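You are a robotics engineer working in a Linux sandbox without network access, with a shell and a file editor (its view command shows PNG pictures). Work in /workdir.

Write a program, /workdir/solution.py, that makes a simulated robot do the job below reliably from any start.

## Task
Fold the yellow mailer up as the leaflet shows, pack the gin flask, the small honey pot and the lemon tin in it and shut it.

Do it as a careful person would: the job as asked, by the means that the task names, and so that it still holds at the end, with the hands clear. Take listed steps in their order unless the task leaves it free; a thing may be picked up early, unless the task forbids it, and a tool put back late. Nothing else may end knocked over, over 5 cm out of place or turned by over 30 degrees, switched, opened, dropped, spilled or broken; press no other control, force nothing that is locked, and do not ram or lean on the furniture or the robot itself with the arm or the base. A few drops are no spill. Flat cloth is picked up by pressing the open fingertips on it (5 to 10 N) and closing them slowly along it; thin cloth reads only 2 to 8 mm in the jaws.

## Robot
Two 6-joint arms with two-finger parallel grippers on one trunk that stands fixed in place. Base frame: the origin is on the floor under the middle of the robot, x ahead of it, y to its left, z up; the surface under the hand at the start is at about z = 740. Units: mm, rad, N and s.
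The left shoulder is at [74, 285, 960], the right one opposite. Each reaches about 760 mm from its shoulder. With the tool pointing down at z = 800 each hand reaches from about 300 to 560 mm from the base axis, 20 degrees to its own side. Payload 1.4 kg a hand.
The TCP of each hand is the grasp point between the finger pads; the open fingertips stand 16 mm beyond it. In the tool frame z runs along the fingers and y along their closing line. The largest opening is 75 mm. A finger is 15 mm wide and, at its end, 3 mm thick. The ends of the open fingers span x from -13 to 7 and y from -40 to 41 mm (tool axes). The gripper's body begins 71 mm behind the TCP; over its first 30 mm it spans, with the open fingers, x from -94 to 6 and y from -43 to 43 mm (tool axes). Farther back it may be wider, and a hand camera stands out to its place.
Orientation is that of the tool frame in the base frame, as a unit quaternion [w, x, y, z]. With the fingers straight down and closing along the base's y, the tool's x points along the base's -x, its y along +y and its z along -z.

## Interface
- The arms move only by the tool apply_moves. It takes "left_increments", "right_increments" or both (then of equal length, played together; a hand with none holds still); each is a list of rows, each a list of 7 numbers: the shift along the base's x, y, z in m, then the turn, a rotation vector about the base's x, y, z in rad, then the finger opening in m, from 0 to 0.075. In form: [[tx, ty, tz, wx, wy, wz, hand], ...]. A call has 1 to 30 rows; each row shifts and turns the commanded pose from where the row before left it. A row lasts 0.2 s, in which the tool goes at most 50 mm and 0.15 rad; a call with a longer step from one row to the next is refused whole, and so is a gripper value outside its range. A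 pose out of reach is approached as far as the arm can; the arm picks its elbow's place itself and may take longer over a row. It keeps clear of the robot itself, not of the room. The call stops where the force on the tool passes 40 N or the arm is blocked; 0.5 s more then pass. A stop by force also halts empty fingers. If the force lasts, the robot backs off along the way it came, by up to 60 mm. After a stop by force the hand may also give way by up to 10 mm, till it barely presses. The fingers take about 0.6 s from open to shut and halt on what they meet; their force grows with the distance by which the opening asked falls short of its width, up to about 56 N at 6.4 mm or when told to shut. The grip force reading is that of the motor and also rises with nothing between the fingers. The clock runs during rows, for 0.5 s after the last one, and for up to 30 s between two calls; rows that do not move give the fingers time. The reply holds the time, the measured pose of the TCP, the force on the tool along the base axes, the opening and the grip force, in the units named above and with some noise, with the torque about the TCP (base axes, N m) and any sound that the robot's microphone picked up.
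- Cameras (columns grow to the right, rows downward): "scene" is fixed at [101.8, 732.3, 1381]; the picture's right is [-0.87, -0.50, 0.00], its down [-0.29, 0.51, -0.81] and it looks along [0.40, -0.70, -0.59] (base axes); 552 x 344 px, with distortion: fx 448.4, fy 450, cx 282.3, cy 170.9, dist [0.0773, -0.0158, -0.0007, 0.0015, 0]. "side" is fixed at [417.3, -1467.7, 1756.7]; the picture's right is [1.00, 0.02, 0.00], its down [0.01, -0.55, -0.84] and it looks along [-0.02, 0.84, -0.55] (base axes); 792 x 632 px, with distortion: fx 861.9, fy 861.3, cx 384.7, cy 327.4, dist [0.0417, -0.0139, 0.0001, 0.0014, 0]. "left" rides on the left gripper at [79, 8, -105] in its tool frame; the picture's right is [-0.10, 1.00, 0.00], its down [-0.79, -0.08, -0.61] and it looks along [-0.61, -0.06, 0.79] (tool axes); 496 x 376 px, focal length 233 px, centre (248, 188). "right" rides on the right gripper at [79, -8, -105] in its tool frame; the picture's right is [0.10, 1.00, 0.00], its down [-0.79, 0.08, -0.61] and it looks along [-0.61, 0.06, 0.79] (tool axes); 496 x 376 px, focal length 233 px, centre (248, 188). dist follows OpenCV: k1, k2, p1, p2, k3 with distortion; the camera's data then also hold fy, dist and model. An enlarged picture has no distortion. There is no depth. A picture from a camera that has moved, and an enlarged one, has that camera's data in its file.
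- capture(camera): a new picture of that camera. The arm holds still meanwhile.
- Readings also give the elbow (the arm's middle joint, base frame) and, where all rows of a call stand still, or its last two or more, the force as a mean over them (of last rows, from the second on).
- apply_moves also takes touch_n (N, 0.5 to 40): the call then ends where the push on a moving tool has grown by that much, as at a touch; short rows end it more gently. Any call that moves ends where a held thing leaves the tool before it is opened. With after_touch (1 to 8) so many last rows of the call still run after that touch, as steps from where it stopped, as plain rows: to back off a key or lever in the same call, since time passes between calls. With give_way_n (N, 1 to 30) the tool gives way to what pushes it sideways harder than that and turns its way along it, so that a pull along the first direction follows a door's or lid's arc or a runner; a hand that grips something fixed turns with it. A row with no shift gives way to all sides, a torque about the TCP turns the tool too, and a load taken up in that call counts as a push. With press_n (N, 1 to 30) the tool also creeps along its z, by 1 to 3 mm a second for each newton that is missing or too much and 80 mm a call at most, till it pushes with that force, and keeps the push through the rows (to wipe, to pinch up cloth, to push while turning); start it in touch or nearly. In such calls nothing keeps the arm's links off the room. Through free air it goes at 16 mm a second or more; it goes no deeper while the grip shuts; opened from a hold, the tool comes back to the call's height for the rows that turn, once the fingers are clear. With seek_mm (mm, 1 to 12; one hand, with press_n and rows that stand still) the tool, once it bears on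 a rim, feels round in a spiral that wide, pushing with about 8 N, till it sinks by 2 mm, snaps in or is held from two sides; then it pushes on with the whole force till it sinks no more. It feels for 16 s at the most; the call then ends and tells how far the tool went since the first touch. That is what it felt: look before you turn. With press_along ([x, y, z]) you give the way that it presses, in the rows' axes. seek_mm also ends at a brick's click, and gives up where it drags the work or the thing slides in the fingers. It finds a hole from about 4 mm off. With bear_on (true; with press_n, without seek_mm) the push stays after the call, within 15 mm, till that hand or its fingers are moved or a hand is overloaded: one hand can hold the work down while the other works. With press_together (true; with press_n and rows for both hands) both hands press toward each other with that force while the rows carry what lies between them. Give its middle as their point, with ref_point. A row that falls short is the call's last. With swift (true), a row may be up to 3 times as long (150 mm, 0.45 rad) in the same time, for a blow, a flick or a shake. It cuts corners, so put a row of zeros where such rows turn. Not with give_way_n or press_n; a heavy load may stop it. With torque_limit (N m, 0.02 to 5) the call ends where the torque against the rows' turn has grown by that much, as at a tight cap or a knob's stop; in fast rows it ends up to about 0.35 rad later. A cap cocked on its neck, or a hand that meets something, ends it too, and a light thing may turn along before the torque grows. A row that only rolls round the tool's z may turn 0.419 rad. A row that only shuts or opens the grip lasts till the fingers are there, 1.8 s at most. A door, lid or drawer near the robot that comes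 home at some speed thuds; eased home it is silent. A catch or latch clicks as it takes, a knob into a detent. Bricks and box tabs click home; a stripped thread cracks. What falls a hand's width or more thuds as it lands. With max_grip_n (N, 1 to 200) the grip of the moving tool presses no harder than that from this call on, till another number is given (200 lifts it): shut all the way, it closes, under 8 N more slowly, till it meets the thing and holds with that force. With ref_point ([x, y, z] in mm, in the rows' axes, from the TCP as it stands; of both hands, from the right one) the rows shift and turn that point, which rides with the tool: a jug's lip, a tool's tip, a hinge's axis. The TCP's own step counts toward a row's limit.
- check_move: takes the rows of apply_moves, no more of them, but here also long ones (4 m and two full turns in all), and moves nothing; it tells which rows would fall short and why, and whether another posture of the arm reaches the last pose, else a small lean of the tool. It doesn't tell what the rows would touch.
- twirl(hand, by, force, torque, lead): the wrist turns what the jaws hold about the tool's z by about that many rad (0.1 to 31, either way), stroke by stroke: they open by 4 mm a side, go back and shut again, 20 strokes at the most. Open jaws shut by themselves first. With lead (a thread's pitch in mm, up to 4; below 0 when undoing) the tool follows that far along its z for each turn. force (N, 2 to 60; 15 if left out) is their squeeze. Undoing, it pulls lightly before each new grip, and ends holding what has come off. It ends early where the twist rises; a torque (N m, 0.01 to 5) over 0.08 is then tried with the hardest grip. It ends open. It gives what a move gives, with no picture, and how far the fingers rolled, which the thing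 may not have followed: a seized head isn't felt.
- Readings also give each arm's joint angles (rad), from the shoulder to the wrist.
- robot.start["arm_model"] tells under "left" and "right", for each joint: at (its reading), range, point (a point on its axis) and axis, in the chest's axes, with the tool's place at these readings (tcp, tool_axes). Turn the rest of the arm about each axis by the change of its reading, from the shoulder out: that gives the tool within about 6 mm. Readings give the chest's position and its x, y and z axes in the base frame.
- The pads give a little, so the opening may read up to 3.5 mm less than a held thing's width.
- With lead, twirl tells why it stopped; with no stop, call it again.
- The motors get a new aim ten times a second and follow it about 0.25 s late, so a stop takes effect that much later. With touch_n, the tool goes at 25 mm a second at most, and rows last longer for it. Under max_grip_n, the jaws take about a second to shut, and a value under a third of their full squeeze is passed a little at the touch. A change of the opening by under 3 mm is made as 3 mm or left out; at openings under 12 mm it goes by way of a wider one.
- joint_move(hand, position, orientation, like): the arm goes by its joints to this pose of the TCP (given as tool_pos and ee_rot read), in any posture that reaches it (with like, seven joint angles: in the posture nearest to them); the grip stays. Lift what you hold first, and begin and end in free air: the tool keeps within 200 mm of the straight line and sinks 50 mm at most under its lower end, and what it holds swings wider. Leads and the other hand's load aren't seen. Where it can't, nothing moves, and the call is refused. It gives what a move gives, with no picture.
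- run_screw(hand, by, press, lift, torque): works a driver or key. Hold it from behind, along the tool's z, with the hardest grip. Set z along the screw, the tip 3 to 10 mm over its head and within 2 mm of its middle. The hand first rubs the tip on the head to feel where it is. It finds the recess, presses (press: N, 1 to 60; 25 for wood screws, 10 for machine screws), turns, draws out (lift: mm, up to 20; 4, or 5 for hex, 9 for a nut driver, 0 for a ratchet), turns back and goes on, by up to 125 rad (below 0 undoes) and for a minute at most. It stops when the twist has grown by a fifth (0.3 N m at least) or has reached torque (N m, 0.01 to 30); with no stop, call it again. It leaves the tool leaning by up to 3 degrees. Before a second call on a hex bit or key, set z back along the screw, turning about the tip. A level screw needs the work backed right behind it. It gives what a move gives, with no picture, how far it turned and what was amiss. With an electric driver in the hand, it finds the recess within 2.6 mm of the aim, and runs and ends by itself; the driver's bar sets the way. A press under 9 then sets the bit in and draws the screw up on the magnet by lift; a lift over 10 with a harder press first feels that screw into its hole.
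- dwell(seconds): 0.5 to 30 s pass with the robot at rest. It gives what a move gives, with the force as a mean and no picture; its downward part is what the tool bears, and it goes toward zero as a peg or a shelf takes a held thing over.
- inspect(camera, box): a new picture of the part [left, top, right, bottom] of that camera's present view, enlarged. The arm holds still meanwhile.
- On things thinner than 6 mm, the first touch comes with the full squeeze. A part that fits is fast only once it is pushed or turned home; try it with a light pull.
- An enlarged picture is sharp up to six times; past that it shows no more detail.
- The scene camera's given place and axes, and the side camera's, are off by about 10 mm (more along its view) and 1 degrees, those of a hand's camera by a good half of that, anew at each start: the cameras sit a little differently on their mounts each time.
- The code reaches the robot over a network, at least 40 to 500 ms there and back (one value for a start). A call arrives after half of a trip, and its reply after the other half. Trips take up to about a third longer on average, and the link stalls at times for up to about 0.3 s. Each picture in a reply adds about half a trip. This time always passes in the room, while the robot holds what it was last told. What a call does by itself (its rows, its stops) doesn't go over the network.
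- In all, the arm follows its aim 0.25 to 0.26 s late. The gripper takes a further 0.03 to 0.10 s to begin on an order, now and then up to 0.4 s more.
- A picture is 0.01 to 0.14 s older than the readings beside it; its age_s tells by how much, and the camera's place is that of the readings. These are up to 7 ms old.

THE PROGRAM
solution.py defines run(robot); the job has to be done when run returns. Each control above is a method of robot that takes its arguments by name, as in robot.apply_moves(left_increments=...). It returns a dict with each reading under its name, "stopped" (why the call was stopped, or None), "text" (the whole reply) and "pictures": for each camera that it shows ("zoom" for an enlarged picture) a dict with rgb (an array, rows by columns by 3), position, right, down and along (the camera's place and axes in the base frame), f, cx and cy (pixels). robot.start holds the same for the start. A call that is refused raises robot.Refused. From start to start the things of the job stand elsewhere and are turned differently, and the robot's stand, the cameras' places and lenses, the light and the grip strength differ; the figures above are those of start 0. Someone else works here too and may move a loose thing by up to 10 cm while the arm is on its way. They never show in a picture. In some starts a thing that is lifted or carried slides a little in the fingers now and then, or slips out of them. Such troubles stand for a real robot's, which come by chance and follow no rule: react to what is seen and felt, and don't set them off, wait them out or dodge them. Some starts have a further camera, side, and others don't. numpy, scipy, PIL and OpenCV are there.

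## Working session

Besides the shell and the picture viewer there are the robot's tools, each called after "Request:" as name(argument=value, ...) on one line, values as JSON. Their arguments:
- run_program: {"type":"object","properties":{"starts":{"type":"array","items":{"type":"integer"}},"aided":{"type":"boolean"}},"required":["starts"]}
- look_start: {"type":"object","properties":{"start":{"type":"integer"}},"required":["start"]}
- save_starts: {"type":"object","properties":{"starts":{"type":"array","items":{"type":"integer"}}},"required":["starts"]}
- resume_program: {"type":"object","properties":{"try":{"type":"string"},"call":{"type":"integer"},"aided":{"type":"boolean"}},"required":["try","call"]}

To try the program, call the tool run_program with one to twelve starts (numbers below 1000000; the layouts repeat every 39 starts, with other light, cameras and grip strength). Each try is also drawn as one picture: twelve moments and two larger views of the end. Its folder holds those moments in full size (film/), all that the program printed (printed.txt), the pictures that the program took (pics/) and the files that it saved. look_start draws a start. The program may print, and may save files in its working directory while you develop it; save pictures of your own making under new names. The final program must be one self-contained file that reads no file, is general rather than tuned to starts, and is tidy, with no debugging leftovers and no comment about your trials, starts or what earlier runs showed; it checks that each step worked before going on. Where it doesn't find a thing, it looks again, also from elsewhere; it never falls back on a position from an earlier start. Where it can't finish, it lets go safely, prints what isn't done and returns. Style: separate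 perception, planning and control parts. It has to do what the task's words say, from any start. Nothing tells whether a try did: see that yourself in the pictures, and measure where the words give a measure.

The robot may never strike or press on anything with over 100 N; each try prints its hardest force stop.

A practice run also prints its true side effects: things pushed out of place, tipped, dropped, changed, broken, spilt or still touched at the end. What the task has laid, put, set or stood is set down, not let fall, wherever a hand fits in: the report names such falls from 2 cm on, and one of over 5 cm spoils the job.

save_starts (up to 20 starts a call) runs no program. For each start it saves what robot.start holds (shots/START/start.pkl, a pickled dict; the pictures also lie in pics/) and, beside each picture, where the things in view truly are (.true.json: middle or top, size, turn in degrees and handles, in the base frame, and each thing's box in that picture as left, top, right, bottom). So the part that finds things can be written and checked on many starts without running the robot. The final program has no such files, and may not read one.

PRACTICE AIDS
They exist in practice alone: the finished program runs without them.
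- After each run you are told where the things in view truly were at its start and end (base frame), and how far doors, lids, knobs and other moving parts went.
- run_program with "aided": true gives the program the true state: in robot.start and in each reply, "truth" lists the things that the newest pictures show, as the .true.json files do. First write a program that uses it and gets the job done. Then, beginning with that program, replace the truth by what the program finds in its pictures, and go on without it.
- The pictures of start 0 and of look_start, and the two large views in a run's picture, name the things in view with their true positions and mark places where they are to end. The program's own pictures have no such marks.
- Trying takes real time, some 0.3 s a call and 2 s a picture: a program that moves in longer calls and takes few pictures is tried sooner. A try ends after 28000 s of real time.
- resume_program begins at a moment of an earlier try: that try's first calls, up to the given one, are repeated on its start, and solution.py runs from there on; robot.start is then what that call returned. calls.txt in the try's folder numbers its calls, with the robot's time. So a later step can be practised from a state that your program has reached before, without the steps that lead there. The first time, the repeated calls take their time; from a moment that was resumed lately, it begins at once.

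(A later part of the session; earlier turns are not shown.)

```bash
cd /workdir && cat src/45_find.py src/72_things.py
```

```text
# ======================================================================================
# Perception: the counter, the leaflet and the things to pack
# ======================================================================================

def find_counter(views):
    """The counter's front and back (x) and its right and left ends (y), where the bright top stops."""
    xs, ys = np.arange(110, 930, 3.), np.arange(-720, 720, 3.)
    points = np.dstack([*np.meshgrid(xs, ys), np.full((len(ys), len(xs)), TABLE)])
    light, total = 0, 1e-9
    for view in views:
        pixels = view.project(points)
        weight = sample(view.seen, pixels) * (view.depth(points) > 50) * unit(view.place - points)[..., 2] ** 8
        light, total = light + weight * sample(view.light, pixels), total + weight
    light = np.ma.masked_array(light / total, total < 1e-3)

    def rise(profile, places, allowed):
        """Where the profile first gets bright; without a clear step, the first place that was seen."""
        seen = ~np.ma.getmaskarray(profile)
        profile = np.interp(np.arange(len(places)), np.flatnonzero(seen), profile[seen])
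        steps = np.convolve(np.sqrt(profile), [1, 1, 1, 0, 0, 0, -1, -1, -1], 'same')
        steps = np.where(allowed, np.pad(steps[5:-5], 5), 0)
        return places[steps.argmax() if steps.max() > 4.5 else seen.argmax()]

    front = max(TRUNK.half[0], rise(np.ma.median(light[np.abs(ys) < 400], 0), xs, (xs > 140) & (xs < 400)))
    back = rise(np.ma.median(light[(ys > -450) & (ys < -50)], 0)[::-1], xs[::-1], np.abs(xs[::-1] - front - 530) < 70)
    across = np.ma.median(light[:, (xs > front + 50) & (xs < front + 200)], 1)
    return front, min(back, front + 545), rise(across, ys, ys < -420), rise(across[::-1], ys[::-1], ys[::-1] > 420)


def find_leaflet(mailer, views):
    """The leaflet, by the row of three yellow boxes along its foot."""
    figures = [(u, w, 1) for u in range(22, 130, 13) for w in (21, 36, 61, 76)]
    figures += [(middle + u, w, 1) for middle in (210, 346) for u in (-42, -21, 0, 21, 42) for w in (42, 58)]
    figures += [(u, w, -1) for u in (-6, 4, 145, 279) for w in (20, 35, 50, 65, 80)]
    figures += [(u, w, -1) for u in range(15, 400, 25) for w in (-6, 5, 96)]
    figures = np.array(figures, float)
    points = np.column_stack([figures[:, 1] * sin(36), figures[:, 0], TABLE + figures[:, 1] * cos(36)])
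    views = [copy.copy(view) for view in views]
    for view in views:
        view.evidence = (view.evidence + 0.3 * view.seen) * (1 - view.silhouette(mailer.outlines()))
    pose, score = best_pose(points, figures[:, 2] / len(figures), views, vec(570, 130, 0), vec(190, 220, 24))
    return leaflet_block(*pose) if score > 0.35 else None


def coloured_parts(thing):
    """Corners of the convex parts of a thing that stand out from the counter by their colour."""
    if thing.name == 'flask':
        body = [(x, y, z) for x, half in ((-54, 23), (-50, 27), (31, 27), (36, 21)) for y in (-half, half) for z in (3, 21)]
        parts = [body, [(x, y, z) for x in (36, 54) for y in (-9, 9) for z in (4, 19)]]
    else:
        radius, heights = (20.5, (2, 33)) if thing.name == 'pot' else (23.5, (19,))
        parts = [[(radius * cos(a), radius * sin(a), z) for a in range(0, 360, 20) for z in heights]]
    return [thing.foot + np.array(part) @ about(Z, thing.yaw).T for part in parts]


class Colours:
    """The blue and the yellow patches of a view that belong neither to the mailer nor to the leaflet."""

    def __init__(self, view, world):
        self.view = view
        known = cv2.dilate(view.silhouette(world.mailer.outlines()) | view.cover(world.fixtures), np.ones((5, 5), 'u1'))
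        ground = view.lift(np.dstack(np.meshgrid(*map(np.arange, view.light.shape[::-1]))), TABLE + 10)
        counter = world.on_counter(ground, -12) * view.seen
        self.open = counter * (1 - known)
        plain = view.rgb[(self.open > 0) & (view.light > 60)]
        white = np.median(plain, 0) if len(plain) > 500 else vec(150, 150, 150)
        self.balanced = view.rgb / white.astype('f4')
        red, green, blue = self.balanced.transpose(2, 0, 1)
        brightest = self.balanced.max(2) + 0.07
        warm = np.clip(((np.minimum(red, 1.15 * green) - blue) / brightest - 0.16) * 12, -1, 1)
        cool = np.clip((((green + 2 * blue) / 3 - red) / brightest - 0.06) * 30, -1, 1)
        steep = counter * world.on_counter(ground, 6) * (unit(view.place - ground)[..., 2] > 0.4)
        patches = cv2.morphologyEx(((cool > 0) * steep).astype('u1'), cv2.MORPH_CLOSE, np.ones((3, 3), 'u1'))
        for contour in cv2.findContours(patches, cv2.RETR_EXTERNAL, cv2.CHAIN_APPROX_SIMPLE)[0]:
            cv2.drawContours(patches, [cv2.convexHull(contour)], 0, 1, -1)
        cool = np.maximum(cool, 1.5 * cv2.erode(patches, np.ones((3, 3), 'u1')).astype('f4') - 1)
        self.maps = {True: cool * steep, False: warm * self.open}

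    def candidates(self, name):
        """A thing at each patch of its colour that is large enough."""
        view, size = self.view, SIZES[name]
        _, labels, stats, middles = cv2.connectedComponentsWithStats((self.maps[name == 'flask'] > 0.3).astype('u1'))
        for label in np.flatnonzero(stats[1:, cv2.CC_STAT_AREA] > 40) + 1:
            place = view.lift(middles[label], TABLE + 0.8 * size[2])
            area = stats[label, cv2.CC_STAT_AREA] * (view.depth(place) / view.focal) ** 2
            red, green, blue = self.balanced[labels == label].mean(0)
            amber = (red - green) / max(red - blue, 0.01)
            if 0.2 < area / size[0] / size[1] < 3 and {'flask': True, 'pot': amber > 0.16, 'tin': amber < 0.22}[name]:
                spread = view.lift(np.argwhere(labels == label)[:, ::-1], TABLE + size[2])[:, :2]
                yaw = bearing(*np.linalg.eigh(np.cov(spread.T))[1][:, 1])
                for turn in (0, 180)[:1 + (name == 'flask')]:
                    yield Thing(name, place[0], place[1], yaw + turn)

    def misses(self, thing):
        """Whether the view shows the thing's place clearly, and it is not there."""
        pixels = self.view.project(np.vstack(coloured_parts(thing)))
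        clear = unit(self.view.place - thing.foot)[2] > 0.5 and 60 < self.view.depth(thing.foot) < 520
        return clear and sample(self.open, pixels).mean() > 0.9 and self.match(thing)[0] < 0.1

    def match(self, thing):
        """How much of the thing's outline holds its colour, from -1 to 1; and that in mm2."""
        parts = [self.view.project(part) for part in coloured_parts(thing)]
        depth = self.view.depth(thing.foot)
        low = np.floor(np.vstack(parts).min(0)).astype(int) - 1
        size = np.ceil(np.vstack(parts).max(0)).astype(int) + 2 - low
        if depth < 60 or size.max() > 400:
            return np.zeros(2)
        mask = np.zeros(size[::-1] * 3, 'u1')
        for part in parts:
            fill(mask, cv2.convexHull(((part - low) * 3 + 1).astype('f4'))[:, 0])
        mask = cv2.resize(mask.astype('f4'), tuple(size), interpolation=cv2.INTER_AREA)
        patch = cv2.warpAffine(self.maps[thing.name == 'flask'], np.c_[np.eye(2), -low], tuple(size), flags=cv2.INTER_NEAREST)
        return (mask * patch).sum() * vec(1 / max(mask.sum(), 1), (depth / self.view.focal) ** 2)


def polish(thing, colours):
    """Shift a thing until it matches the colours best."""
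    def score(candidate):
        return sum(colour.match(candidate)[0] for colour in colours)

    best = score(thing)
    for step in (5, 2.5, 1, 0.4):
        for _ in range(6):
            moves = [replace(thing, **{key: getattr(thing, key) + sign * step})
                     for key in POSE[:2 + (thing.name == 'flask')] for sign in (1, -1)]
            values = [score(move) for move in moves]
            if max(values) <= best:
                break
            best, thing = max(values), moves[int(np.argmax(values))]
    return thing


def find_things(names, views, world):
    """The named things, as far as the views show them."""
    colours = [Colours(view, world) for view in views]
    options = []
    for name in names:
        distinct = []
        for thing in (thing for colour in colours for thing in colour.candidates(name)):
            if all(norm(thing.foot - other.foot) > 20 or name == 'flask' and abs(wrap(thing.yaw - other.yaw)) > 40
                   for other in distinct):
                distinct.append(thing)
        distinct = sorted(distinct, key=lambda thing: -sum(max(colour.match(thing)[0], 0) for colour in colours))[:4]
        rated = [(0, None)]
        for thing in distinct:
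            seeing = [colour for colour in colours if colour.match(thing)[0] > 0.05]
            thing = polish(thing, seeing)
            matches = np.array([colour.match(thing) for colour in colours])
            if matches[:, 0].max() > 0.4:
                rated.append((np.maximum(matches[:, 1], 0.2 * matches[:, 1]).sum(), thing))
        options.append(rated)
    apart = [choice for choice in itertools.product(*options)
             if all(a is None or b is None or norm(a.foot - b.foot) > 32 for (_, a), (_, b) in itertools.combinations(choice, 2))]
    best = max(apart, key=lambda choice: sum(score for score, _ in choice))
    return {thing.name: thing for _, thing in best if thing}


# ======================================================================================
# Skills: handling the things
# ======================================================================================

GRIP_FORCE = {'flask': 35, 'pot': 22, 'tin': 22}


def pick(rig, side, name, yaw, pitch):
    """Take a thing from the counter and lift it a little."""
    world, hand = rig.world, rig.hands[side]
    for _ in range(3):
        rig.travel(side, grasp_of(world.things[name], yaw, pitch).back(65))
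        if rig.spot(side, name) < 12:
            break
    thing = world.things[name]
    grasp = grasp_of(thing, yaw, pitch)
    rig.move({side: grasp.back(32)}, free=True)
    rig.settle(side)
    rig.keep_clear(side, [grasp.back(distance) for distance in (24, 12, 0)], world.solids(but=name))
    rig.move({side: grasp}, step=12)
    rig.move({side: Goal(width=0)}, hold=5, max_grip_n=GRIP_FORCE[name])
    rig.require(abs(hand.width + 1 - thing.size[1]) < 4.5, f'the fingers missed the {name}')
    hand.load = Load(world.things.pop(name), *rig.pose(side))
    rig.move({side: hand.goal.moved(20 * Z)}, step=10)


def set_down(rig, side, foot, turn):
    """Carry the held thing low over the counter and set it down with its foot at this place."""
    hand = rig.hands[side]
    load, goal = hand.load, Goal(foot, turn, 0, at=hand.load.foot)
    rig.travel(side, goal.moved(20 * Z))
    rig.settle(side, 3)
    rig.move({side: goal.moved(-Z)}, step=5, hold=1)
    hand.load = None
    rig.move({side: Goal(width=min(OPEN, load.thing.size[1] + 20))}, hold=3)
    rig.move({side: hand.goal.back(55)})


def park(rig, side, name, grip, target, yaw):
    """Move a thing to another place on the counter."""
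    pick(rig, side, name, *grip)
    set_down(rig, side, target.foot, grasp_of(target, yaw, grip[1]).turn)
    rig.world.things[name] = target


def put_back(rig, side):
    """Return the held thing to where it was taken from."""
    load = rig.hands[side].load
    set_down(rig, side, load.thing.foot, load.turn)
    rig.world.things[load.thing.name] = load.thing
```

```bash
cd /workdir && cat src/60_control.py
```

```text
# ======================================================================================
# Control
# ======================================================================================

class Hand:
    """The state of one arm's control. Its soft joints are led by their friction and the wanted push."""
    STIFFNESS = vec(80, 80, 80, 12, 10, 10) * 1000
    FRICTION = vec(5, 11, 9, 7.5, 7, 5.5) / 1000

    def __init__(self, side, reading):
        self.arm, self.name = ARMS[side], NAMES[side]
        self.calibration = Calibration(self.arm)
        self.lag, self.bias, self.load = self.FRICTION.copy(), np.zeros(6), None
        self.read(reading)
        self.reset(self.width)

    def read(self, reading):
        self.joints = np.array(reading[self.name + '_joint angles'])[Arm.JOINTS]
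        self.width = reading[self.name + '_width']
        self.push = np.array(reading[self.name + '_contact_force'])

    def true_joints(self):
        return self.joints + self.calibration.offsets(self.joints) - Calibration.PLAY * self.slack

    def reset(self, width):
        """Take up the arm where it is, as the robot does after a stop."""
        self.command, self.slack, self.bias = self.joints.copy(), np.zeros(6), np.zeros(6)
        self.doubt = 0.6
        self.rebase(width)

    def rebase(self, width):
        self.q = self.true_joints()
        self.goal = Goal(*self.arm.pose(self.q), width, NO_FORCE)

    def tip(self, at=NO_FORCE):
        place, turn = self.pose()
        return place + turn @ at

    def pose(self):
        return self.arm.pose(self.true_joints())

    def holds(self):
        """Whether the load is still between the fingers."""
        return self.width > self.load.thing.size[1] - 8

    def opening(self, width):
        """How far the fingers stand apart when told this width."""
        return np.maximum(width, self.load.thing.size[1] if self.load else 0)

    def spheres(self, q, width):
        return self.arm.spheres(q, self.opening(width))

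    def give(self, direction, at):
        """How many mm the hand gives way per newton along a direction."""
        levers = self.arm.levers(self.q, self.goal.place + self.goal.turn @ at)
        return ((levers @ direction) ** 2 / self.STIFFNESS).sum()

    def commands(self, path, forces):
        """Joint commands that make the arm follow these true joint angles and push with these forces."""
        slack, slacks = self.slack, []
        for step in np.diff(np.vstack([self.q, path]), axis=0):
            slack = np.clip(slack + step / 0.002, -1, 1)
            slacks.append(slack)
        torque = (self.arm.levers(path) @ forces[..., None])[..., 0]
        readings = path - self.calibration.offsets(path - self.calibration.offsets(path))
        commands = readings + (self.lag + Calibration.PLAY) * slacks + self.bias + torque / self.STIFFNESS
        return np.clip(commands, Arm.LOW + 0.015, Arm.HIGH - 0.015), slack

    def adapt(self):
        """Learn friction and sag from where a free move ended, and after a stop what the robot took for its command."""
        error = np.clip(self.command - self.joints - self.lag * self.slack - self.bias, -0.06, 0.06)
        self.command, self.doubt = self.command - self.doubt * error, self.doubt / (1 + self.doubt)
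        error = np.clip(error, -0.012, 0.012)
        self.lag = np.clip(self.lag + 0.07 * error * self.slack, 0.3 * self.FRICTION, 2.2 * self.FRICTION)
        self.bias = self.bias + 0.07 * error


class Rig:
    """Moves the two hands along checked paths and takes pictures with their cameras."""
    ROOM, GAP, SPARE = -0.01, -2, 0

    def __init__(self, robot):
        self.robot, self.world, self.heard, self.hiccups = robot, World(), '', 0
        self.hands, self.tries = {side: Hand(side, robot.start) for side in NAMES}, collections.Counter()

    def hull(self, side):
        hand = self.hands[side]
        return hand.spheres(hand.q, hand.goal.width)

    def move(self, goals, step=25, hold=0, free=False, **options):
        """Lead the hands through their waypoints, side by side; free says that nothing is touched."""
        goals = {side: way if isinstance(way, list) else [way] for side, way in goals.items()}
        last = {side: self.hands[side].goal for side in goals}
        rows = {side: [] for side in goals}
        for k in range(max(map(len, goals.values()))):
            ahead = {side: way[min(k, len(way) - 1)].after(last[side]) for side, way in goals.items()}
            twist = {side: vector_of(ahead[side].turn @ last[side].turn.T) for side in goals}
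            count = max(max(norm(ahead[side].place - last[side].place) / step, norm(twist[side]) / 0.11,
                            norm(ahead[side].force - last[side].force) / 5, 1) for side in goals)
            share = np.linspace(0, 1, int(np.ceil(count)) + 1)[1:]
            for side, (a, b) in ((side, (last[side], ahead[side])) for side in goals):
                rows[side].append((a.place + share[:, None] * (b.place - a.place),
                                   spin(unit(twist[side]), share * norm(twist[side])) @ a.turn,
                                   np.full(len(share), b.width), a.force + share[:, None] * (b.force - a.force)))
            last = ahead
        plans = {}
        for side, parts in rows.items():
            places, turns, widths, forces = (np.concatenate(part) for part in zip(*parts))
            path, room = ARMS[side].solve(places, turns)
            if room.min() < self.ROOM and room[room.argmin():].min() < room[0] - 1e-3 or room[-1] < self.ROOM:
                raise Infeasible(f'the {NAMES[side]} hand cannot reach')
            plans[side] = path, widths, forces
        self.check(plans)
        self.play(plans, last, hold, free, options)

    def check(self, plans):
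        hulls = {side: self.hands[side].spheres(*plans[side][:2]) if side in plans else self.hull(side) for side in NAMES}
        gaps = {'the other arm': arm_gap(hulls[RIGHT], hulls[LEFT]) - 4}
        for side, (path, _, forces) in plans.items():
            commands = self.hands[side].commands(path, forces)[0]
            gaps[f'the robot with its {NAMES[side]} hand'] = body_gap(ARMS[side], commands) - self.SPARE
            gaps[f'the limit of reach of its {NAMES[side]} hand'] = 100 * (commands[:, 2] - Arm.BEND - 0.22) - self.SPARE / 2
            gaps[f'the counter with its {NAMES[side]} hand'] = counter_gap(hulls[side]) - self.SPARE
            gaps[f'a fixture with its {NAMES[side]} hand'] = clearance(hulls[side], RADII, self.world.fixtures) - 6 - self.SPARE
        for what, gap in gaps.items():
            if gap.min() < min(self.GAP, gap[0] - 1) or gap[-1] < min(self.GAP, gap[0]):
                raise Infeasible('a move would meet ' + what)

    def router(self, side, width):
        hand = self.hands[side]
        return Router(hand.arm, hand.calibration.offsets(hand.q), hand.opening(width), self.world.solids(), self.hull(-side), hand.load)

    def travel(self, side, goal):
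        """Bring a hand to a pose through free air, round whatever is in the way."""
        hand = self.hands[side]
        goal = replace(goal, force=NO_FORCE).after(hand.goal)
        end, room = hand.arm.solve(goal.place, goal.turn)
        router = self.router(side, goal.width)
        self.require(room > self.ROOM, f'the {hand.name} hand cannot reach', Infeasible)
        self.require(router.gaps(end) > self.GAP - 4 and body_gap(hand.arm, end - router.offsets) > self.SPARE,
                     f'the {hand.name} hand has no room', Infeasible)
        stops = self.route(router, hand.q, end)
        if stops is None:
            raise Infeasible(f'the {hand.name} hand finds no free way')
        path = np.vstack([router.line(a, b)[1:] for a, b in zip([hand.q] + stops, stops)])
        self.play({side: (path, np.full(len(path), goal.width), np.zeros((len(path), 3)))}, {side: goal}, 0, True, {})

    def route(self, router, start, end):
        return router.route(start, end)

    def play(self, plans, goals, hold, free, options):
        """Turn joint paths into rows and send them."""
        commands, slacks, rows = {}, {}, []
        for side, (path, widths, forces) in plans.items():
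            hand = self.hands[side]
            commands[side], slacks[side] = hand.commands(path, forces)
            places, turns = hand.arm.pose(np.vstack([hand.command, commands[side]]))
            shifts = np.diff(places - TIP * turns[..., 2], axis=0) / 1000
            twists = vector_of(turns[1:] @ np.swapaxes(turns[:-1], 1, 2))
            rows.append(np.column_stack([shifts, twists, np.clip(widths, 0, OPEN) / 1000]))
        rows = np.stack(rows, 1)
        parts = np.maximum(norm(rows[..., :3]) / 0.049, norm(rows[..., 3:6]) / 0.148).max(1).astype(int) + 1
        rows[..., :6] /= parts[:, None, None]
        rows = np.concatenate([np.repeat(rows, parts, 0)] + [rows[-1:] * np.eye(7)[6]] * hold)
        for first in range(0, len(rows), 30):
            stop = self.send({side: rows[first:first + 30, k].tolist() for k, side in enumerate(plans)}, options)
            if stop:
                return self.play(*self.remainder(stop, plans, goals, free), hold, False, options)
        self.hiccups = 0
        for side, hand in ((side, self.hands[side]) for side in plans):
            hand.command, hand.slack, hand.q, hand.goal = commands[side][-1], slacks[side], plans[side][0][-1], goals[side]
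            if free:
                hand.adapt()

    def send(self, rows, options):
        """Send rows; tells what stopped them, if anything did."""
        try:
            reply = self.robot.apply_moves(**{NAMES[side] + '_increments': part for side, part in rows.items()}, **options)
        except self.robot.Refused as refusal:
            raise Setback(f'a move was refused ({refusal})') from refusal
        for hand in self.hands.values():
            hand.read(reply)
            if f'{hand.name} hand out of reach' in reply['text']:
                hand.doubt = 0.9
        self.heard += ' '.join(line for line in reply['text'].split('\n') if line.startswith('heard'))
        return reply['stopped']

    def remainder(self, stop, plans, goals, free):
        """What is left of a move that was stopped.

        It goes on where card only snapped out of the jaws, and more gently where a wanted push came out too hard.
        """
        snapped = 'held thing' in stop and not any(hand.load for hand in self.hands.values())
        pressed = 'force' in stop and not free and any(norm(goals.get(side, hand.goal).force) > 4 for side, hand in self.hands.items())
        count, share = max(len(path) for path, _, _ in plans.values()), 0.7 if pressed else 1
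        plans, goals = dict(plans), dict(goals)
        for side, hand in self.hands.items():
            q, goal = hand.q, goals.get(side, hand.goal)
            hand.reset(goal.width)
            if side not in plans:
                q, goal = (hand.q, replace(hand.goal, force=goal.force)) if pressed else (q, goal)
                plans[side] = [np.array([part] * count) for part in (q, goal.width, goal.force)]
            goals[side] = replace(goal, force=share * goal.force)
        self.hiccups += 1
        if self.hiccups > 3 - pressed or not (snapped or pressed):
            raise Setback(stop.split(' (the readings')[0])
        done = sum(norm(plans[side][0] - hand.q) for side, hand in self.hands.items()).argmin()
        return {side: (path[done:], widths[done:], share * forces[done:]) for side, (path, widths, forces) in plans.items()}, goals

    def settle(self, side, tolerance=1.8):
        """Repeat the last free waypoint until the hand stands on it."""
        hand = self.hands[side]
        for _ in range(3):
            error = norm(hand.tip() - hand.goal.place)
            if error < tolerance:
                return
            if error > 25:
                raise Setback(f'the {hand.name} hand is held up')
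            hand.q, hand.doubt = hand.true_joints(), max(hand.doubt, 0.4 * (error > 4))
            self.move({side: Goal()}, free=True)

    def view(self, side, picture=None):
        """What a hand's camera sees now."""
        hand, other = self.hands[side], self.hands[-side]
        picture = picture or self.robot.capture(camera=hand.name)['pictures'][hand.name]
        q = other.true_joints()
        joints = other.arm.chain(q)[2]
        limbs = np.vstack([np.linspace(joints[k], joints[k + 1], 7) for k in (1, 2)])
        spheres = [np.c_[other.arm.spheres(q, other.width), RADII], np.insert(limbs, 3, 45, 1)]
        if hand.load:
            spheres.append(hand.load.spheres(*hand.pose()))
        return View(picture, hand.calibration, hand.slack, hand.width, np.vstack(spheres))

    def look(self, side, unsure, shift=3., free=False):
        """Bring what is known of the mailer up to date; unsure gives the creases that may be far off.

        A free hand that sees the mailer well refines its calibration too.
        """
        mailer, hand, view = self.world.mailer, self.hands[side], self.view(side)
        doubt = {**doubts(mailer, shift), **unsure}
        fit = Fit(mailer, doubt, [view])
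        self.require(fit.quality > 0.35 or fit.expected < 25, 'the mailer is not as expected')
        if free and fit.quality > 0.7 and fit.found > 40:
            before = hand.true_joints()
            fit = Fit(mailer, doubt, [view], learn=True)
            fit.teach()
            hand.q = hand.q + hand.true_joints() - before
            hand.goal = Goal(*hand.arm.pose(hand.q)).after(hand.goal)
        self.world.mailer = fit.mailer

    def pose(self, side):
        """Where a hand truly is."""
        return self.hands[side].pose()

    def expect(self, mailer):
        self.world.mailer = mailer

    def confirm(self, condition):
        return condition

    def require(self, condition, complaint, kind=Setback):
        if not (condition if kind is Infeasible else self.confirm(condition)):
            raise kind(complaint)

    def spot(self, side, name):
        """Look closely at a thing that a hand is about to take; tells how far it is from where it was."""
        world, view = self.world, self.view(side)
        thing, colours = world.things.pop(name), Colours(view, world)
        found = polish(thing, [colours])
        if norm(found.foot - thing.foot) > 8 or colours.match(found)[0] < 0.5:
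            found = find_things(world.unpacked(), [view], world).get(name)
        self.require(found and norm(found.foot - thing.foot) < 140, f'the {name} is not where it was')
        world.things[name] = found
        return norm(found.foot - thing.foot)

    def keep_clear(self, side, goals, blocks, fingers=True):
        """Make sure that at these waypoints the arm touches none of the blocks, with its fingers or apart from them."""
        hand = self.hands[side]
        goals = [goal.after(hand.goal) for goal in goals]
        q, _ = hand.arm.solve(np.array([goal.place for goal in goals]), np.array([goal.turn for goal in goals]))
        parts = fingers | ~FINGER
        gaps = clearance(hand.spheres(q, [goal.width for goal in goals])[:, parts], RADII[parts], blocks)
        self.require(gaps.min() > self.GAP + self.SPARE / 3, 'the hand has no room', Infeasible)


class Rehearsal(Rig):
    """Goes through a skill without moving, to learn whether it can be done and what room it takes."""

    def __init__(self, rig, pose=None, things=()):
        world = rig.world
        self.world = replace(world, mailer=world.mailer.at(*(world.mailer.pose if pose is None else pose)), packed=dict(world.packed),
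                             things={name: thing for name, thing in world.things.items() if name in things})
        self.hands, self.heard, self.trace = {side: copy.copy(hand) for side, hand in rig.hands.items()}, '', []
        self.ROOM, self.SPARE = (0.035, 3) if pose is None else (0.07, 10)
        self.expect(self.world.mailer)
        for side, hand in self.hands.items() if pose is not None else ():
            hand.goal = resting(side)
            hand.q = hand.arm.solve(hand.goal.place, hand.goal.turn)[0]

    def passes(self, skill):
        try:
            skill(self)
        except Infeasible:
            return False
        return True

    def swept(self):
        """Spheres round all that came low over the counter: x, y, z, radius."""
        parts = [np.insert(part.rim(), 3, 8, 1) if isinstance(part, Mailer) else part for part in self.trace]
        spheres = np.vstack(parts)
        return spheres[spheres[:, 2] - spheres[:, 3] < TABLE + 60]

    def route(self, router, start, end):
        return [end]

    def travel(self, side, goal):
        count = len(self.trace)
        super().travel(side, goal)
        self.trace[count] = self.trace[count][-len(RADII):]

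    def play(self, plans, goals, hold, free, options):
        for side, (path, widths, _) in plans.items():
            hand = self.hands[side]
            hand.q, hand.goal = path[-1], goals[side]
            centres = hand.spheres(path, widths).reshape(-1, 3)
            self.trace.append(np.column_stack([centres, np.tile(RADII, len(path))]))

    def expect(self, mailer):
        self.world.mailer = mailer
        self.trace.append(mailer)

    def pose(self, side):
        return self.hands[side].goal.place, self.hands[side].goal.turn

    def settle(self, side, tolerance=None):
        pass

    def look(self, side, unsure, shift=None, free=None):
        pass

    def spot(self, side, name):
        return 0

    def confirm(self, condition):
        return True


class Stance:
    """One hand at one end of the mailer.

    Skills are written in the mailer's frame, for its right end. A stance mirrors them to the
    left end, and with flip from front to back.
    """

    def __init__(self, rig, side, end=None, flip=1):
        self.rig, self.side, self.end, self.flip, self.hand = rig, side, end or side, flip, rig.hands[side]
        self.handed = vec(1, self.end * flip, 1)

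    @property
    def frame(self):
        return self.rig.world.mailer.turn * [self.end, self.flip, 1]

    @property
    def now(self):
        """The hand's last waypoint."""
        goal, frame = self.hand.goal, self.frame
        return Goal((goal.place - self.rig.world.mailer.centre) @ frame, frame.T @ goal.turn * self.handed, goal.width)

    def lag(self):
        """The way from the hand to its last waypoint."""
        return (self.hand.goal.place - self.rig.pose(self.side)[0]) @ self.frame

    def outward(self, goal):
        """A waypoint of this stance in the base frame."""
        frame, centre = self.frame, self.rig.world.mailer.centre
        maps = dict(place=lambda v: centre + frame @ v, turn=lambda v: frame @ v * self.handed,
                    force=lambda v: frame @ v, at=lambda v: v * self.handed)
        return replace(goal, **{key: f(getattr(goal, key)) for key, f in maps.items() if getattr(goal, key) is not None})

    def crease(self, name):
        if self.flip < 0:
            name = name.replace('front', 'back') if 'front' in name else name.replace('back', 'front')
        return name if name in PANELS else name + ENDS[self.end]

    def angle(self, name):
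        return self.rig.world.mailer.angles[self.crease(name)]

    def expect(self, angles):
        self.rig.expect(self.rig.world.mailer.bent({self.crease(name): angle for name, angle in angles.items()}))

    def look(self, unsure=(), shift=3., free=False):
        self.rig.look(self.side, {self.crease(name): doubt for name, doubt in dict(unsure).items()}, shift, free)

    def move(self, *goals, **options):
        self.rig.move({self.side: [self.outward(goal) for goal in goals]}, **options)

    def travel(self, goal):
        self.rig.travel(self.side, self.outward(goal))

    def approach(self, aim, unsure=(), shift=3., exact=True):
        """Travel to the waypoint that aim() gives and look; if exact, stand where it then is."""
        self.travel(aim())
        self.look(unsure, shift, free=True)
        if exact:
            self.move(aim(), free=True)
            self.rig.settle(self.side)

    def pinch(self, low, high, what):
        """Shut the fingers and make sure by their opening that they hold something."""
        self.move(Goal(width=0), hold=3, max_grip_n=200)
        self.rig.require(low < self.hand.width < high, f'the fingers missed {what}')

    def release(self, width, distance):
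        self.move(Goal(width=width, force=NO_FORCE), hold=2)
        self.move(self.now.back(distance))

    def keep_clear(self, goals, panels, fingers=True):
        blocks = [block for block in self.rig.world.mailer.blocks() if block.name.startswith(panels)]
        self.rig.keep_clear(self.side, [self.outward(goal) for goal in goals], blocks, fingers)

    def follow(self, steps, force=0., most=16.):
        """Push through waypoints, each with its direction, as hard as it takes to keep up with them."""
        for goal, direction in steps:
            self.move(replace(goal, force=force * direction), step=6)
            force = np.clip(force + 0.8 * self.shortfall(goal, direction), 0, most)
        return force

    def shortfall(self, goal, direction):
        """How much more push along a direction it would have taken to get to this waypoint."""
        at = NO_FORCE if goal.at is None else goal.at * self.handed
        lag = (self.outward(goal).place - self.hand.tip(at)) @ self.frame @ direction
        return lag / self.hand.give(self.frame @ direction, at)


def together(rig, moves, **options):
    """Move both hands at once; moves gives the waypoints for each stance."""
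    rig.move({stance.side: [stance.outward(goal) for goal in goals] for stance, goals in moves.items()}, **options)
```

```bash
cd /workdir && cat src/90_job.py src/74_flat.py
```

```text
# ======================================================================================
# The job
# ======================================================================================

MOST_STEPS, MOST_SETBACKS, MOST_REPEATS = 70, 10, 14


@dataclass
class Work:
    """A step of the job: the ways to do it, the mailer's best pose for it, and how near to that is near enough."""
    name: str
    ways: list
    pose: tuple
    slack: float = 30.
    makeshifts: object = ()
    things: tuple = ()


def first_ear_ways():
    """Every way to crease an ear, for a blank that lies askew."""
    braces = list(itertools.product((90, 45, 0, 135, -45, 180, -90, -135), (35, 15)))
    for brace, pitch, flip, wall, side, end in itertools.product(braces, (0, 15, 30), (1, -1), (-1, 1), NAMES, ENDS):
        yield partial(crease_ear, side=side, end=end, flip=flip, wall=wall, pitch=pitch, brace=brace)


def folding_work(mailer):
    """The next step toward an open tray with both sides locked, or None."""
    angles, locked, square = mailer.angles, mailer.locked, (410, 0, -90)
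    if locked:
        return Work('lock the second side', [partial(lock_second_side, side=-locked[0])], square) if len(locked) == 1 else None
    ears = [partial(crease_ear, side=end, end=end, flip=1, wall=wall, pitch=pitch)
            for pitch in (0, 15) for end in ENDS for wall in (-1, 1)
            if angles[f'{WALLS[wall]} ear{ENDS[end]}'] < 72 and abs(angles[WALLS[wall]]) < 12]
    flaps = [partial(crease_flap, side=end, pitch=pitch) for pitch in (0, 15) for end in ENDS
             if sum(angles[name + ENDS[end]] for name in ('outer', 'top', 'inner')) < 10]
    if len(ears) == 8:
        return Work('crease the first ear', ears, square, makeshifts=first_ear_ways())
    if ears or flaps:
        return Work('crease the ears and flaps', ears + flaps, square, 60)
    if angles['front'] < 33:
        return Work('crease the front wall', [partial(crease_front_wall, side=side, strokes=strokes)
                                              for strokes in FRONT_STROKES for side in (LEFT, RIGHT)], square)
    begun = [end for end, mark in ENDS.items() if angles['outer' + mark] > 25]
    return Work('lock the first side', [partial(lock_first_side, side=side, strokes=strokes, slant=slant)
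                                        for slant in (25, 42) for strokes in BACK_STROKES for side in begun or NAMES], square)


def packing_work(rig):
    """The next step toward having all things in the tray, or None."""
    world = rig.world
    if 'flask' in world.packed and world.packed['flask'][1] < 15:
        return Work('make room before the flask', [partial(make_room, side=side, pitch=pitch)
                                                   for pitch in (10, 20, 0) for side in NAMES], (395, 0, -45), 300)
    for name in world.unpacked():
        rig.require(name in world.things, f'the {name} was not found')
        side, flask = RIGHT if world.things[name].y < 0 else LEFT, name == 'flask'
        grips = handy_grips(rig, side, name, PACKING_PITCHES[name], world.mailer.pose)
        fetch = not grips and plan_parking(rig, name, Rehearsal(rig).swept())
        if fetch:
            return Work(f'fetch the {name}', [fetch], world.mailer.pose, things=SIZES)
        grips = grips or handy_grips(rig, side, name, PACKING_PITCHES[name])
        ways = [partial(pack_flask, side=side, grip=grip) if flask else partial(pack_round, side=side, name=name, grip=grip)
                for grip in grips]
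        return Work(f'pack the {name}', ways, (395, 0, -90 - side * (45 if flask else 30)), 150, things=[name])
    return None


def shutting_work(mailer):
    """The next step toward a shut lid, or None."""
    angles, square = mailer.angles, (402, 0, -90)
    wings = {end: angles['wing' + mark] for end, mark in ENDS.items()}
    if angles['lid'] > 62:
        return Work('press the lid home', [partial(press_lid, side=side) for side in NAMES], square, 300) if angles['lid'] < 87 else None
    grips = [dict(side=side, slant=slant, tilt=tilt) for tilt in (14, 7) for slant in (35, 42) for side in NAMES]
    if angles['lid'] > 25:
        return Work('shut the lid again', [partial(shut_lid_again, **grip) for grip in grips], square, 120)
    if min(wings.values()) < 25:
        return Work('crease the wings', [partial(twist_wings)], square)
    if angles['tuck'] < 22:
        return Work('crease the tuck flap', [partial(twist_tuck, side=side) for side in NAMES], square)
    if min(wings.values()) < 72:
        return Work('fold a wing in', [partial(fold_wing, side=end) for end in ENDS if wings[end] < 72], square)
    return Work('shut the lid', [partial(shut_lid, **grip) for grip in grips], square)


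def next_work(rig):
    return folding_work(rig.world.mailer) or packing_work(rig) or shutting_work(rig.world.mailer)


def handles(mailer):
    """The ways to take hold of the mailer and slide it, the plainest first."""
    sides = [(side, end) for end in ENDS for side in (end, -end)]
    sides.sort(key=lambda pair: -pair[0] * pair[1] * sin(-mailer.yaw))
    if mailer.locked:
        slide = slide_by_front if mailer.angles['lid'] > 14 else slide_by_side
        return [partial(slide, side=side, end=end, pitch=pitch) for pitch in (46, 35, 20) for side, end in sides if end in mailer.locked]
    ears = [(side, end, wall) for wall in sorted(WALLS, key=lambda wall: mailer.angles[WALLS[wall]] > 12)
            for side, end in sides if mailer.angles[f'{WALLS[wall]} ear{ENDS[end]}'] > 72]
    return [partial(slide_by_ear, side=side, end=end, flip=flip, wall=wall * flip, pitch=pitch)
            for flip in (1, -1) for pitch in (10, 30, -10) for side, end, wall in ears]


def signature(way):
    return way.func, *(value for value in way.keywords.values() if isinstance(value, (int, str)))


def first_feasible(rig, ways, pose=None, things=()):
    """The first way that passes its rehearsal; ways that were tried again and again come last."""
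    ways = sorted(filter(None, ways), key=lambda way: rig.tries[signature(way)] // 2)
    return next((way for way in ways if Rehearsal(rig, pose, things).passes(way)), None)


def plan_slide(rig, target):
    """A slide that takes the mailer to the target, or at least a good part of the way."""
    paths = list(itertools.islice(slides(rig.world, target), 4))
    cuts = [poses[:int(np.ceil(share * len(poses)))] for share in (1, 0.7, 0.45, 0.25) for poses in paths]
    return first_feasible(rig, (partial(handle, poses=poses) for poses in cuts for handle in handles(rig.world.mailer)
                                if pose_gap(rig.world.mailer.pose, poses[-1]) > 8))


def plan_work(rig, work):
    """The work itself if it can be done where the mailer lies, or else a slide to where it can."""
    world, wanted, dead_ends = rig.world, vec(*work.pose), 0
    here = first_feasible(rig, work.ways, things=work.things)
    for target in itertools.islice(poses_near(world, wanted), 60 * bool(handles(world.mailer))):
        if dead_ends > 2 or here and pose_gap(world.mailer.pose, wanted) < pose_gap(target, wanted) + work.slack:
            break
        if first_feasible(rig, work.ways, target, work.things):
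            slide = plan_slide(rig, target)
            if slide:
                return slide
            dead_ends += 1
    skill = here or first_feasible(rig, work.makeshifts)
    rig.require(skill, f'no way was found to {work.name}', Infeasible)
    return skill


def handy_grips(rig, side, name, pitches, pose=None):
    """The grips with which a hand can take a thing where it is; given the mailer's pose, with room to spare."""
    return [grip for grip in grips_of(name, side, pitches)
            if Rehearsal(rig, pose, SIZES).passes(partial(pick, side=side, name=name, yaw=grip[0], pitch=grip[1]))]


def plan_parking(rig, name, swept):
    """A way to set a thing down clear of the swept spheres, where it is easy to take again."""
    world, thing = rig.world, rig.world.things[name]
    for side in sorted(NAMES, key=lambda side: side * thing.y):
        grips = handy_grips(rig, side, name, (10, 0, 25, 40, 50))
        for spot in itertools.islice(parking_places(world, thing, swept, vec(410, 0)), 40 * bool(grips)):
            for grip, heading in itertools.product(grips[:3], side * vec(15, 50, -20)):
                flask = name == 'flask'
                target = Thing(name, *spot[:2], heading - grip[0] * flask)
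                way = partial(park, side=side, name=name, grip=grip, target=target, yaw=grip[0] if flask else heading)
                handy = grasp_of(target, way.keywords['yaw'], 5).after(rig.hands[side].goal)
                if ARMS[side].solve(handy.place, handy.turn)[1] > 0.15 and Rehearsal(rig, things=SIZES).passes(way):
                    return way
    return None


def plan(rig, work):
    """The next skill to run: first of all, whatever stands in the way of the work is set aside."""
    skill = plan_work(rig, work)
    subjects = work.things if skill in work.ways else ()
    rehearsal = Rehearsal(rig, things=subjects)
    rehearsal.passes(skill)
    swept = rehearsal.swept()
    blocking = [name for name, thing in rig.world.things.items() if name not in subjects and room_for(thing, swept) < 8]
    return next(filter(None, (plan_parking(rig, name, swept) for name in blocking)), skill)


def let_go(rig):
    """Put back what is held; open both hands where they are, without pushing, and draw them back."""
    for side, hand in rig.hands.items():
        with contextlib.suppress(Setback):
            hand.rebase(hand.goal.width)
            rig.move({side: Goal()})
            if hand.load and hand.holds():
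                put_back(rig, side)
            elif hand.load:
                rig.world.slipped[hand.load.thing.name] = rig.world.mailer.local(hand.tip(hand.load.foot))[:2]
    for side, hand in rig.hands.items():
        with contextlib.suppress(Setback):
            hand.load = None
            rig.move({side: Goal(width=min(OPEN, hand.width + 14))}, hold=3, max_grip_n=200)
            if hand.goal.place[2] < TABLE + 240:
                rig.move({side: hand.goal.back(50)}, step=12)


def left_undone(world):
    """In words, what is still to do."""
    mailer = world.mailer
    parts = ['folding the mailer up'] * (not mailer or len(mailer.locked) < 2)
    parts += [f'packing the {name}' for name in world.unpacked()]
    return parts + ['shutting the lid'] * bool(parts or shutting_work(mailer))


def run(robot):
    rig, setbacks, surveyed, repeats = Rig(robot), 0, False, collections.Counter()
    for _ in range(MOST_STEPS):
        doing, skill = 'look round', None
        try:
            (take_stock if surveyed else survey)(rig)
            surveyed, work = True, next_work(rig)
            if work is None or setbacks >= MOST_SETBACKS:
                break
            doing = work.name
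            repeats[doing] += 1
            if repeats[doing] > MOST_REPEATS:
                break
            skill = plan(rig, work)
            rig.tries[signature(skill)] += skill in work.ways
            skill(rig)
        except Setback as setback:
            print(f'Setback while trying to {doing}: {setback}.')
            setbacks += 1
            if skill and skill not in work.ways:
                rig.tries[signature(skill)] += 1
            let_go(rig)
            if setbacks > MOST_SETBACKS:
                break
    undone = left_undone(rig.world)
    print('Not done: ' + ', '.join(undone) + '.' if undone else 'The mailer is folded, packed and shut.')

# ======================================================================================
# Skills: creasing the flat blank and sliding it
# ======================================================================================

WALLS = {-1: 'front', 1: 'back'}


def press_base(holder, yaw, pitch):
    holder.approach(lambda: Goal((45, 5, 45), facing(yaw, pitch), 70), shift=5, exact=False)
    holder.move(Goal((45, 5, 4)), Goal(force=-20 * Z), step=20)


def lift_off(holder):
    holder.move(Goal(force=NO_FORCE), Goal(holder.now.place + 45 * Z))


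def scoop(worker, name, crease, reach, y, pitch, arc, push):
    """Catch a panel's free edge on the pad of the outer finger and raise it along an arc of angles."""
    turn, at, edge = facing(0, pitch, 12), vec(5 * (pitch > 3), -18, 0), crease + reach
    worker.approach(lambda: Goal((edge + 9, y, 30 + 0.5 * worker.angle(name)), turn, 36, at=at), exact=False)
    start = worker.angle(name)
    if start < 5:
        worker.move(Goal((edge + 6, y, 7), at=at), free=True)
        worker.rig.settle(worker.side)
        worker.rig.require(worker.rig.world.on_counter(worker.hand.goal.place, 15), 'no counter under the finger', Infeasible)
        worker.move(Goal((edge + 6, y, -1), at=at), Goal(force=-6 * Z), Goal((edge, y, -1), at=at, force=(-6, 0, -6)),
                    Goal(force=(-6, 0, -3)), Goal(force=(-6, 0, 0)), step=3)
    else:
        low = max(start - 12, 1)
        worker.move(round_crease(crease, y, low, reach + 12, at=at), round_crease(crease, y, low, reach - 2, at=at), step=6)
    inward = 6 if start < 5 else 2
    worker.move(*[round_crease(crease, y, angle, reach, inward, min(angle / 12, push), at=at)
                  for angle in arc if angle > start - 8 or angle == arc[-1]], step=2)
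    return at


def crease_ear(rig, side, end, flip, wall, pitch, brace=(90, 35)):
    """Fold an ear right over, so that it springs back to stand upright."""
    worker, holder = Stance(rig, side, end, flip), Stance(rig, -side, -end, flip)
    name, y = WALLS[wall] + ' ear', 78 * wall
    press_base(holder, *brace)
    at = scoop(worker, name, 90, 49, y, pitch, (2, 5, 8, 12, 16, 20, 26, 32, 40, 50, 60), 1.5)
    over = [(66, 44, 3), (75, 39, 0)] + [(angle, 38, 0) for angle in (90, 105, 120, 135, 150, 165, 178)]
    worker.move(*[round_crease(90, y, angle, radius, inward, 2, 1.5, at=at) for angle, radius, inward in over], step=7)
    worker.move(round_crease(90, y, 179, 38, 0, 7, 1.5, at=at), hold=1)
    worker.move(*[round_crease(90, y, angle, 40, 0, max(0, angle - 90) / 45, 1.5, at=at) for angle in range(165, 70, -15)],
                round_crease(90, y, 75, 70, at=at), step=10)
    worker.expect({name: 95})
    lift_off(holder)


def crease_flap(rig, side, pitch):
    """Bend a side flap's inner wall up, so that a finger gets under it later."""
    worker, holder = Stance(rig, side), Stance(rig, -side)
    press_base(holder, 90, 35)
    at = scoop(worker, 'top', 155, 58, 0, pitch, (2, 5, 8, 12, 16, 22, 32, 44, 56, 68, 78), 1.5)
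    worker.move(Goal(force=NO_FORCE), round_crease(155, 0, 45, 80, at=at))
    worker.expect({'top': 16})
    lift_off(holder)


def pinch_ear(stance, wall, pitch, **where):
    name = WALLS[wall]

    def aim():
        return on_ear(wall, stance.angle(name), stance.angle(name + ' ear'), pitch, **where)

    stance.approach(lambda: aim().back(42))
    stance.move(aim(), step=12)
    stance.pinch(0.8, 5.5, 'an ear')
    stance.expect({name + ' ear': 90})


def drag(stance, poses):
    """Slide the mailer, which the hand holds, through these poses."""
    rig, target = stance.rig, poses[-1]
    for _ in range(2):
        grip, goals = stance.now, []
        for pose in poses:
            rig.expect(rig.world.mailer.at(*pose))
            goals.append(stance.outward(grip))
        rig.move({stance.side: [goal.moved(1.5 * Z) for goal in goals[:-1]] + goals[-1:]}, step=14)
        stance.look(shift=8)
        if pose_gap(rig.world.mailer.pose, target) < 9:
            break
        poses = pose_line(rig.world.mailer.pose, target)


def slide_by_ear(rig, side, end, flip, wall, pitch, poses):
    stance = Stance(rig, side, end, flip)
    rest(rig, -side)
    pinch_ear(stance, wall, pitch)
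    drag(stance, poses)
    stance.release(28, 50)
```

```bash
cd /workdir && cat src/70_survey.py && grep -n "def poses_near" -A32 src/50_plan.py && grep -n "def slides" -B22 -A25 src/50_plan.py | head -90
```

```text
# ======================================================================================
# Skills: looking round
# ======================================================================================

def rest(rig, side):
    rig.travel(side, resting(side))


def sweep_counter(rig, yaw=0):
    """Views that together cover the whole counter."""
    views = []
    for side in (LEFT, RIGHT):
        for place, pitch in (((290, 250, 930), -14), ((340, 270, 1000), 26)):
            with contextlib.suppress(Infeasible):
                rig.travel(side, Goal(vec(*place) * [1, -side, 1], tool(side * yaw, pitch), OPEN))
                views.append(rig.view(side))
    return views


def circle_blank(rig, side):
    """Views of the flat blank from postures as unlike each other as can be."""
    arm, views = ARMS[side], []
    places, turns = viewpoints(arm, rig.world.mailer.centre, attitudes(side, 0, 15), (230, 300))
    q, room = arm.solve(places, turns)
    clear = (places + turns @ arm.camera[0])[:, 0] > TRUNK.half[0] - 40
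    q = q[(room > 0.12) & clear & (rig.router(side, OPEN).gaps(q) > 30)]
    stops = [rig.hands[side].q]
    for _ in range(7 * bool(len(q))):
        stops.append(q[norm(q[:, None] - stops).min(1).argmax()])
    del stops[0]
    while stops:
        stop = stops.pop(int(norm(stops - rig.hands[side].q).argmin()))
        with contextlib.suppress(Infeasible):
            rig.travel(side, Goal(*arm.pose(stop), (OPEN, 40)[len(views) % 2]))
            views.append(rig.view(side))
    rest(rig, side)
    return views


def survey(rig):
    """Find the blank, calibrate both arms on it, and find all else on the counter."""
    world = rig.world
    world.fixtures = [leaflet_block(410, -60, 0, 900), Block('unseen', vec(500, 0, TABLE), vec(400, 900, 50))]
    first = [rig.view(side, rig.robot.start['pictures'][name]) for side, name in NAMES.items()]
    for yaw in (0, 20, -20):
        wide, first = first + sweep_counter(rig, yaw), []
        world.mailer, _ = search_mailer(Mailer(400, 0, 0), wide, (220, 260, 180))
        mailer = calibrate(world.mailer, wide + circle_blank(rig, LEFT) + circle_blank(rig, RIGHT))
        if mailer:
            break
    rig.require(mailer, 'the flat mailer was not found')
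    for hand in rig.hands.values():
        hand.rebase(OPEN)
    world.mailer, world.counter = mailer, find_counter(wide)
    leaflet = find_leaflet(mailer, wide) or find_leaflet(mailer, sweep_counter(rig, -20))
    world.fixtures = [Block('wall', vec(world.counter[1] + 100, 0, TABLE), vec(100, 1000, 600))] + [leaflet] * bool(leaflet)
    world.things = find_things(SIZES, wide, world)
    seek_things(rig)


def seek_things(rig):
    """Look all over the counter for the things whose place is not known."""
    world = rig.world
    for yaw in (0, 25, -25):
        if any(name not in world.things for name in world.unpacked()):
            world.things = find_things(world.unpacked(), sweep_counter(rig, yaw), world)


def step_back(rig, side):
    """Bring a hand to its own side of the mailer, where it sees all of it."""
    arm, centre = ARMS[side], rig.world.mailer.centre
    places, turns = viewpoints(arm, centre + 20 * Z, attitudes(side, 62, 25), (400, 440))
    q, room = arm.solve(places, turns)
    aside = (side * (centre[1] - places[:, 1]) > 130) & ((places + turns @ arm.camera[0])[:, 0] > TRUNK.half[0] - 30)
    for k in np.flatnonzero((room > 0.1) & aside & (rig.router(side, OPEN).gaps(q) > 30))[:4]:
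        with contextlib.suppress(Infeasible):
            return rig.travel(side, Goal(places[k], turns[k], OPEN))
    rest(rig, side)


def take_stock(rig):
    """Step back with both hands and see how the mailer and the things stand."""
    world = rig.world
    try:
        step_back(rig, RIGHT)
        step_back(rig, LEFT)
    except Infeasible:
        step_back(rig, LEFT)
        step_back(rig, RIGHT)
    views = [rig.view(side) for side in NAMES]
    for view in views:
        view.discount(world.solids(mailer=False))
    fit = reconstruct(world.mailer, views)
    world.mailer = fit.mailer
    colours = [Colours(view, world) for view in views]
    for name, thing in list(world.things.items()):
        if any(c.misses(thing) for c in colours) and max(c.match(thing)[0] for c in colours) < 0.4:
            del world.things[name]
    seek_things(rig)
    for name, spot in world.slipped.items():
        if name not in world.things and len(world.mailer.locked) == 2 and all(np.abs(spot) < (95, 60)):
            world.packed[name] = spot
    world.slipped = {}

179:def poses_near(world, wanted):
180-    """The poses at which the mailer has room, those nearest to the wanted one first."""
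181-    offsets = np.array(list(itertools.product(range(-60, 101, 20), range(-200, 121, 25), range(-40, 41, 10))), float)
182-    poses = wanted + offsets
183-    poses = poses[np.argsort(pose_gap(poses, wanted) + 0.5 * np.abs(offsets[:, 0]))]
184-    for chunk in np.array_split(poses, 16):
185-        yield from chunk[pose_room(world, chunk) > 14]
186-
187-
188-def slides(world, target):
189-    """Ways to slide the mailer to a pose without meeting a fixture, as arrays of poses; the shortest first."""
190-    start = world.mailer.pose
191-    least = min(6, pose_room(world, start[None])[0] - 1)
192-    middle = pose_line(start, target)
193-    middle = middle[len(middle) // 2]
194-    stops = [middle + offset for offset in itertools.product(range(-120, 81, 40), range(-160, 161, 40), (-30, 0, 30))]
195-    stops += [np.r_[start[:2], target[2]], np.r_[target[:2], start[2]]]
196-    stops.sort(key=lambda stop: pose_gap(start, stop) + pose_gap(stop, target))
197-    for legs in [[target]] + [[stop, target] for stop in stops]:
198-        poses = np.vstack([pose_line(a, b) for a, b in zip([start] + legs, legs)])
199-        if pose_room(world, poses).min() >= least:
200-            yield poses
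201-
202-
203-def grasp_of(thing, yaw, pitch):
204-    """The hand round a thing; for the flask, yaw counts from the way its cap points."""
205-    flask = thing.name == 'flask'
206-    middle = thing.foot + about(Z, thing.yaw) @ vec(-7 * flask, 0, thing.size[2] / 2 + 1)
207-    return Goal(middle, tool(yaw + thing.yaw * flask, pitch), min(OPEN, thing.size[1] + 24), at=-6 * Z)
208-
209-
210-def grips_of(name, side, pitches):
211-    yaws = (0, 180) if name == 'flask' else side * vec(15, 45, -15, 75, -45, 105)
166-def placed(points, poses):
167-    """Points of the mailer's frame, at each of these poses."""
168-    return points @ np.swapaxes(about(Z, poses[:, 2]), 1, 2) + (poses * [1, 1, 0] + (TABLE + CARD / 2) * Z)[:, None]
169-
170-
171-def pose_room(world, poses):
172-    """The room that the mailer, folded as it is, has at each pose: to the fixtures and on the counter."""
173-    corners = np.vstack([np.vstack([o, (o + np.roll(o, 1, 0)) / 2]) for o in world.mailer.at(0, 0, 0).outlines()])
174-    rim = placed(corners - (TABLE + CARD / 2) * Z, poses)
175-    support = placed(PANELS['base'][3], poses)[..., 0].min(1) - world.counter[0] + 25
176-    return np.minimum(clearance(rim, 0, world.fixtures + [TRUNK]), support)
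177-
178-
179-def poses_near(world, wanted):
180-    """The poses at which the mailer has room, those nearest to the wanted one first."""
181-    offsets = np.array(list(itertools.product(range(-60, 101, 20), range(-200, 121, 25), range(-40, 41, 10))), float)
182-    poses = wanted + offsets
183-    poses = poses[np.argsort(pose_gap(poses, wanted) + 0.5 * np.abs(offsets[:, 0]))]
184-    for chunk in np.array_split(poses, 16):
185-        yield from chunk[pose_room(world, chunk) > 14]
186-
187-
188:def slides(world, target):
189-    """Ways to slide the mailer to a pose without meeting a fixture, as arrays of poses; the shortest first."""
190-    start = world.mailer.pose
191-    least = min(6, pose_room(world, start[None])[0] - 1)
192-    middle = pose_line(start, target)
193-    middle = middle[len(middle) // 2]
194-    stops = [middle + offset for offset in itertools.product(range(-120, 81, 40), range(-160, 161, 40), (-30, 0, 30))]
195-    stops += [np.r_[start[:2], target[2]], np.r_[target[:2], start[2]]]
196-    stops.sort(key=lambda stop: pose_gap(start, stop) + pose_gap(stop, target))
197-    for legs in [[target]] + [[stop, target] for stop in stops]:
198-        poses = np.vstack([pose_line(a, b) for a, b in zip([start] + legs, legs)])
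199-        if pose_room(world, poses).min() >= least:
200-            yield poses
201-
202-
203-def grasp_of(thing, yaw, pitch):
204-    """The hand round a thing; for the flask, yaw counts from the way its cap points."""
205-    flask = thing.name == 'flask'
206-    middle = thing.foot + about(Z, thing.yaw) @ vec(-7 * flask, 0, thing.size[2] / 2 + 1)
207-    return Goal(middle, tool(yaw + thing.yaw * flask, pitch), min(OPEN, thing.size[1] + 24), at=-6 * Z)
208-
209-
210-def grips_of(name, side, pitches):
211-    yaws = (0, 180) if name == 'flask' else side * vec(15, 45, -15, 75, -45, 105)
212-    return [(yaw, pitch) for pitch in pitches for yaw in yaws]
213-
```

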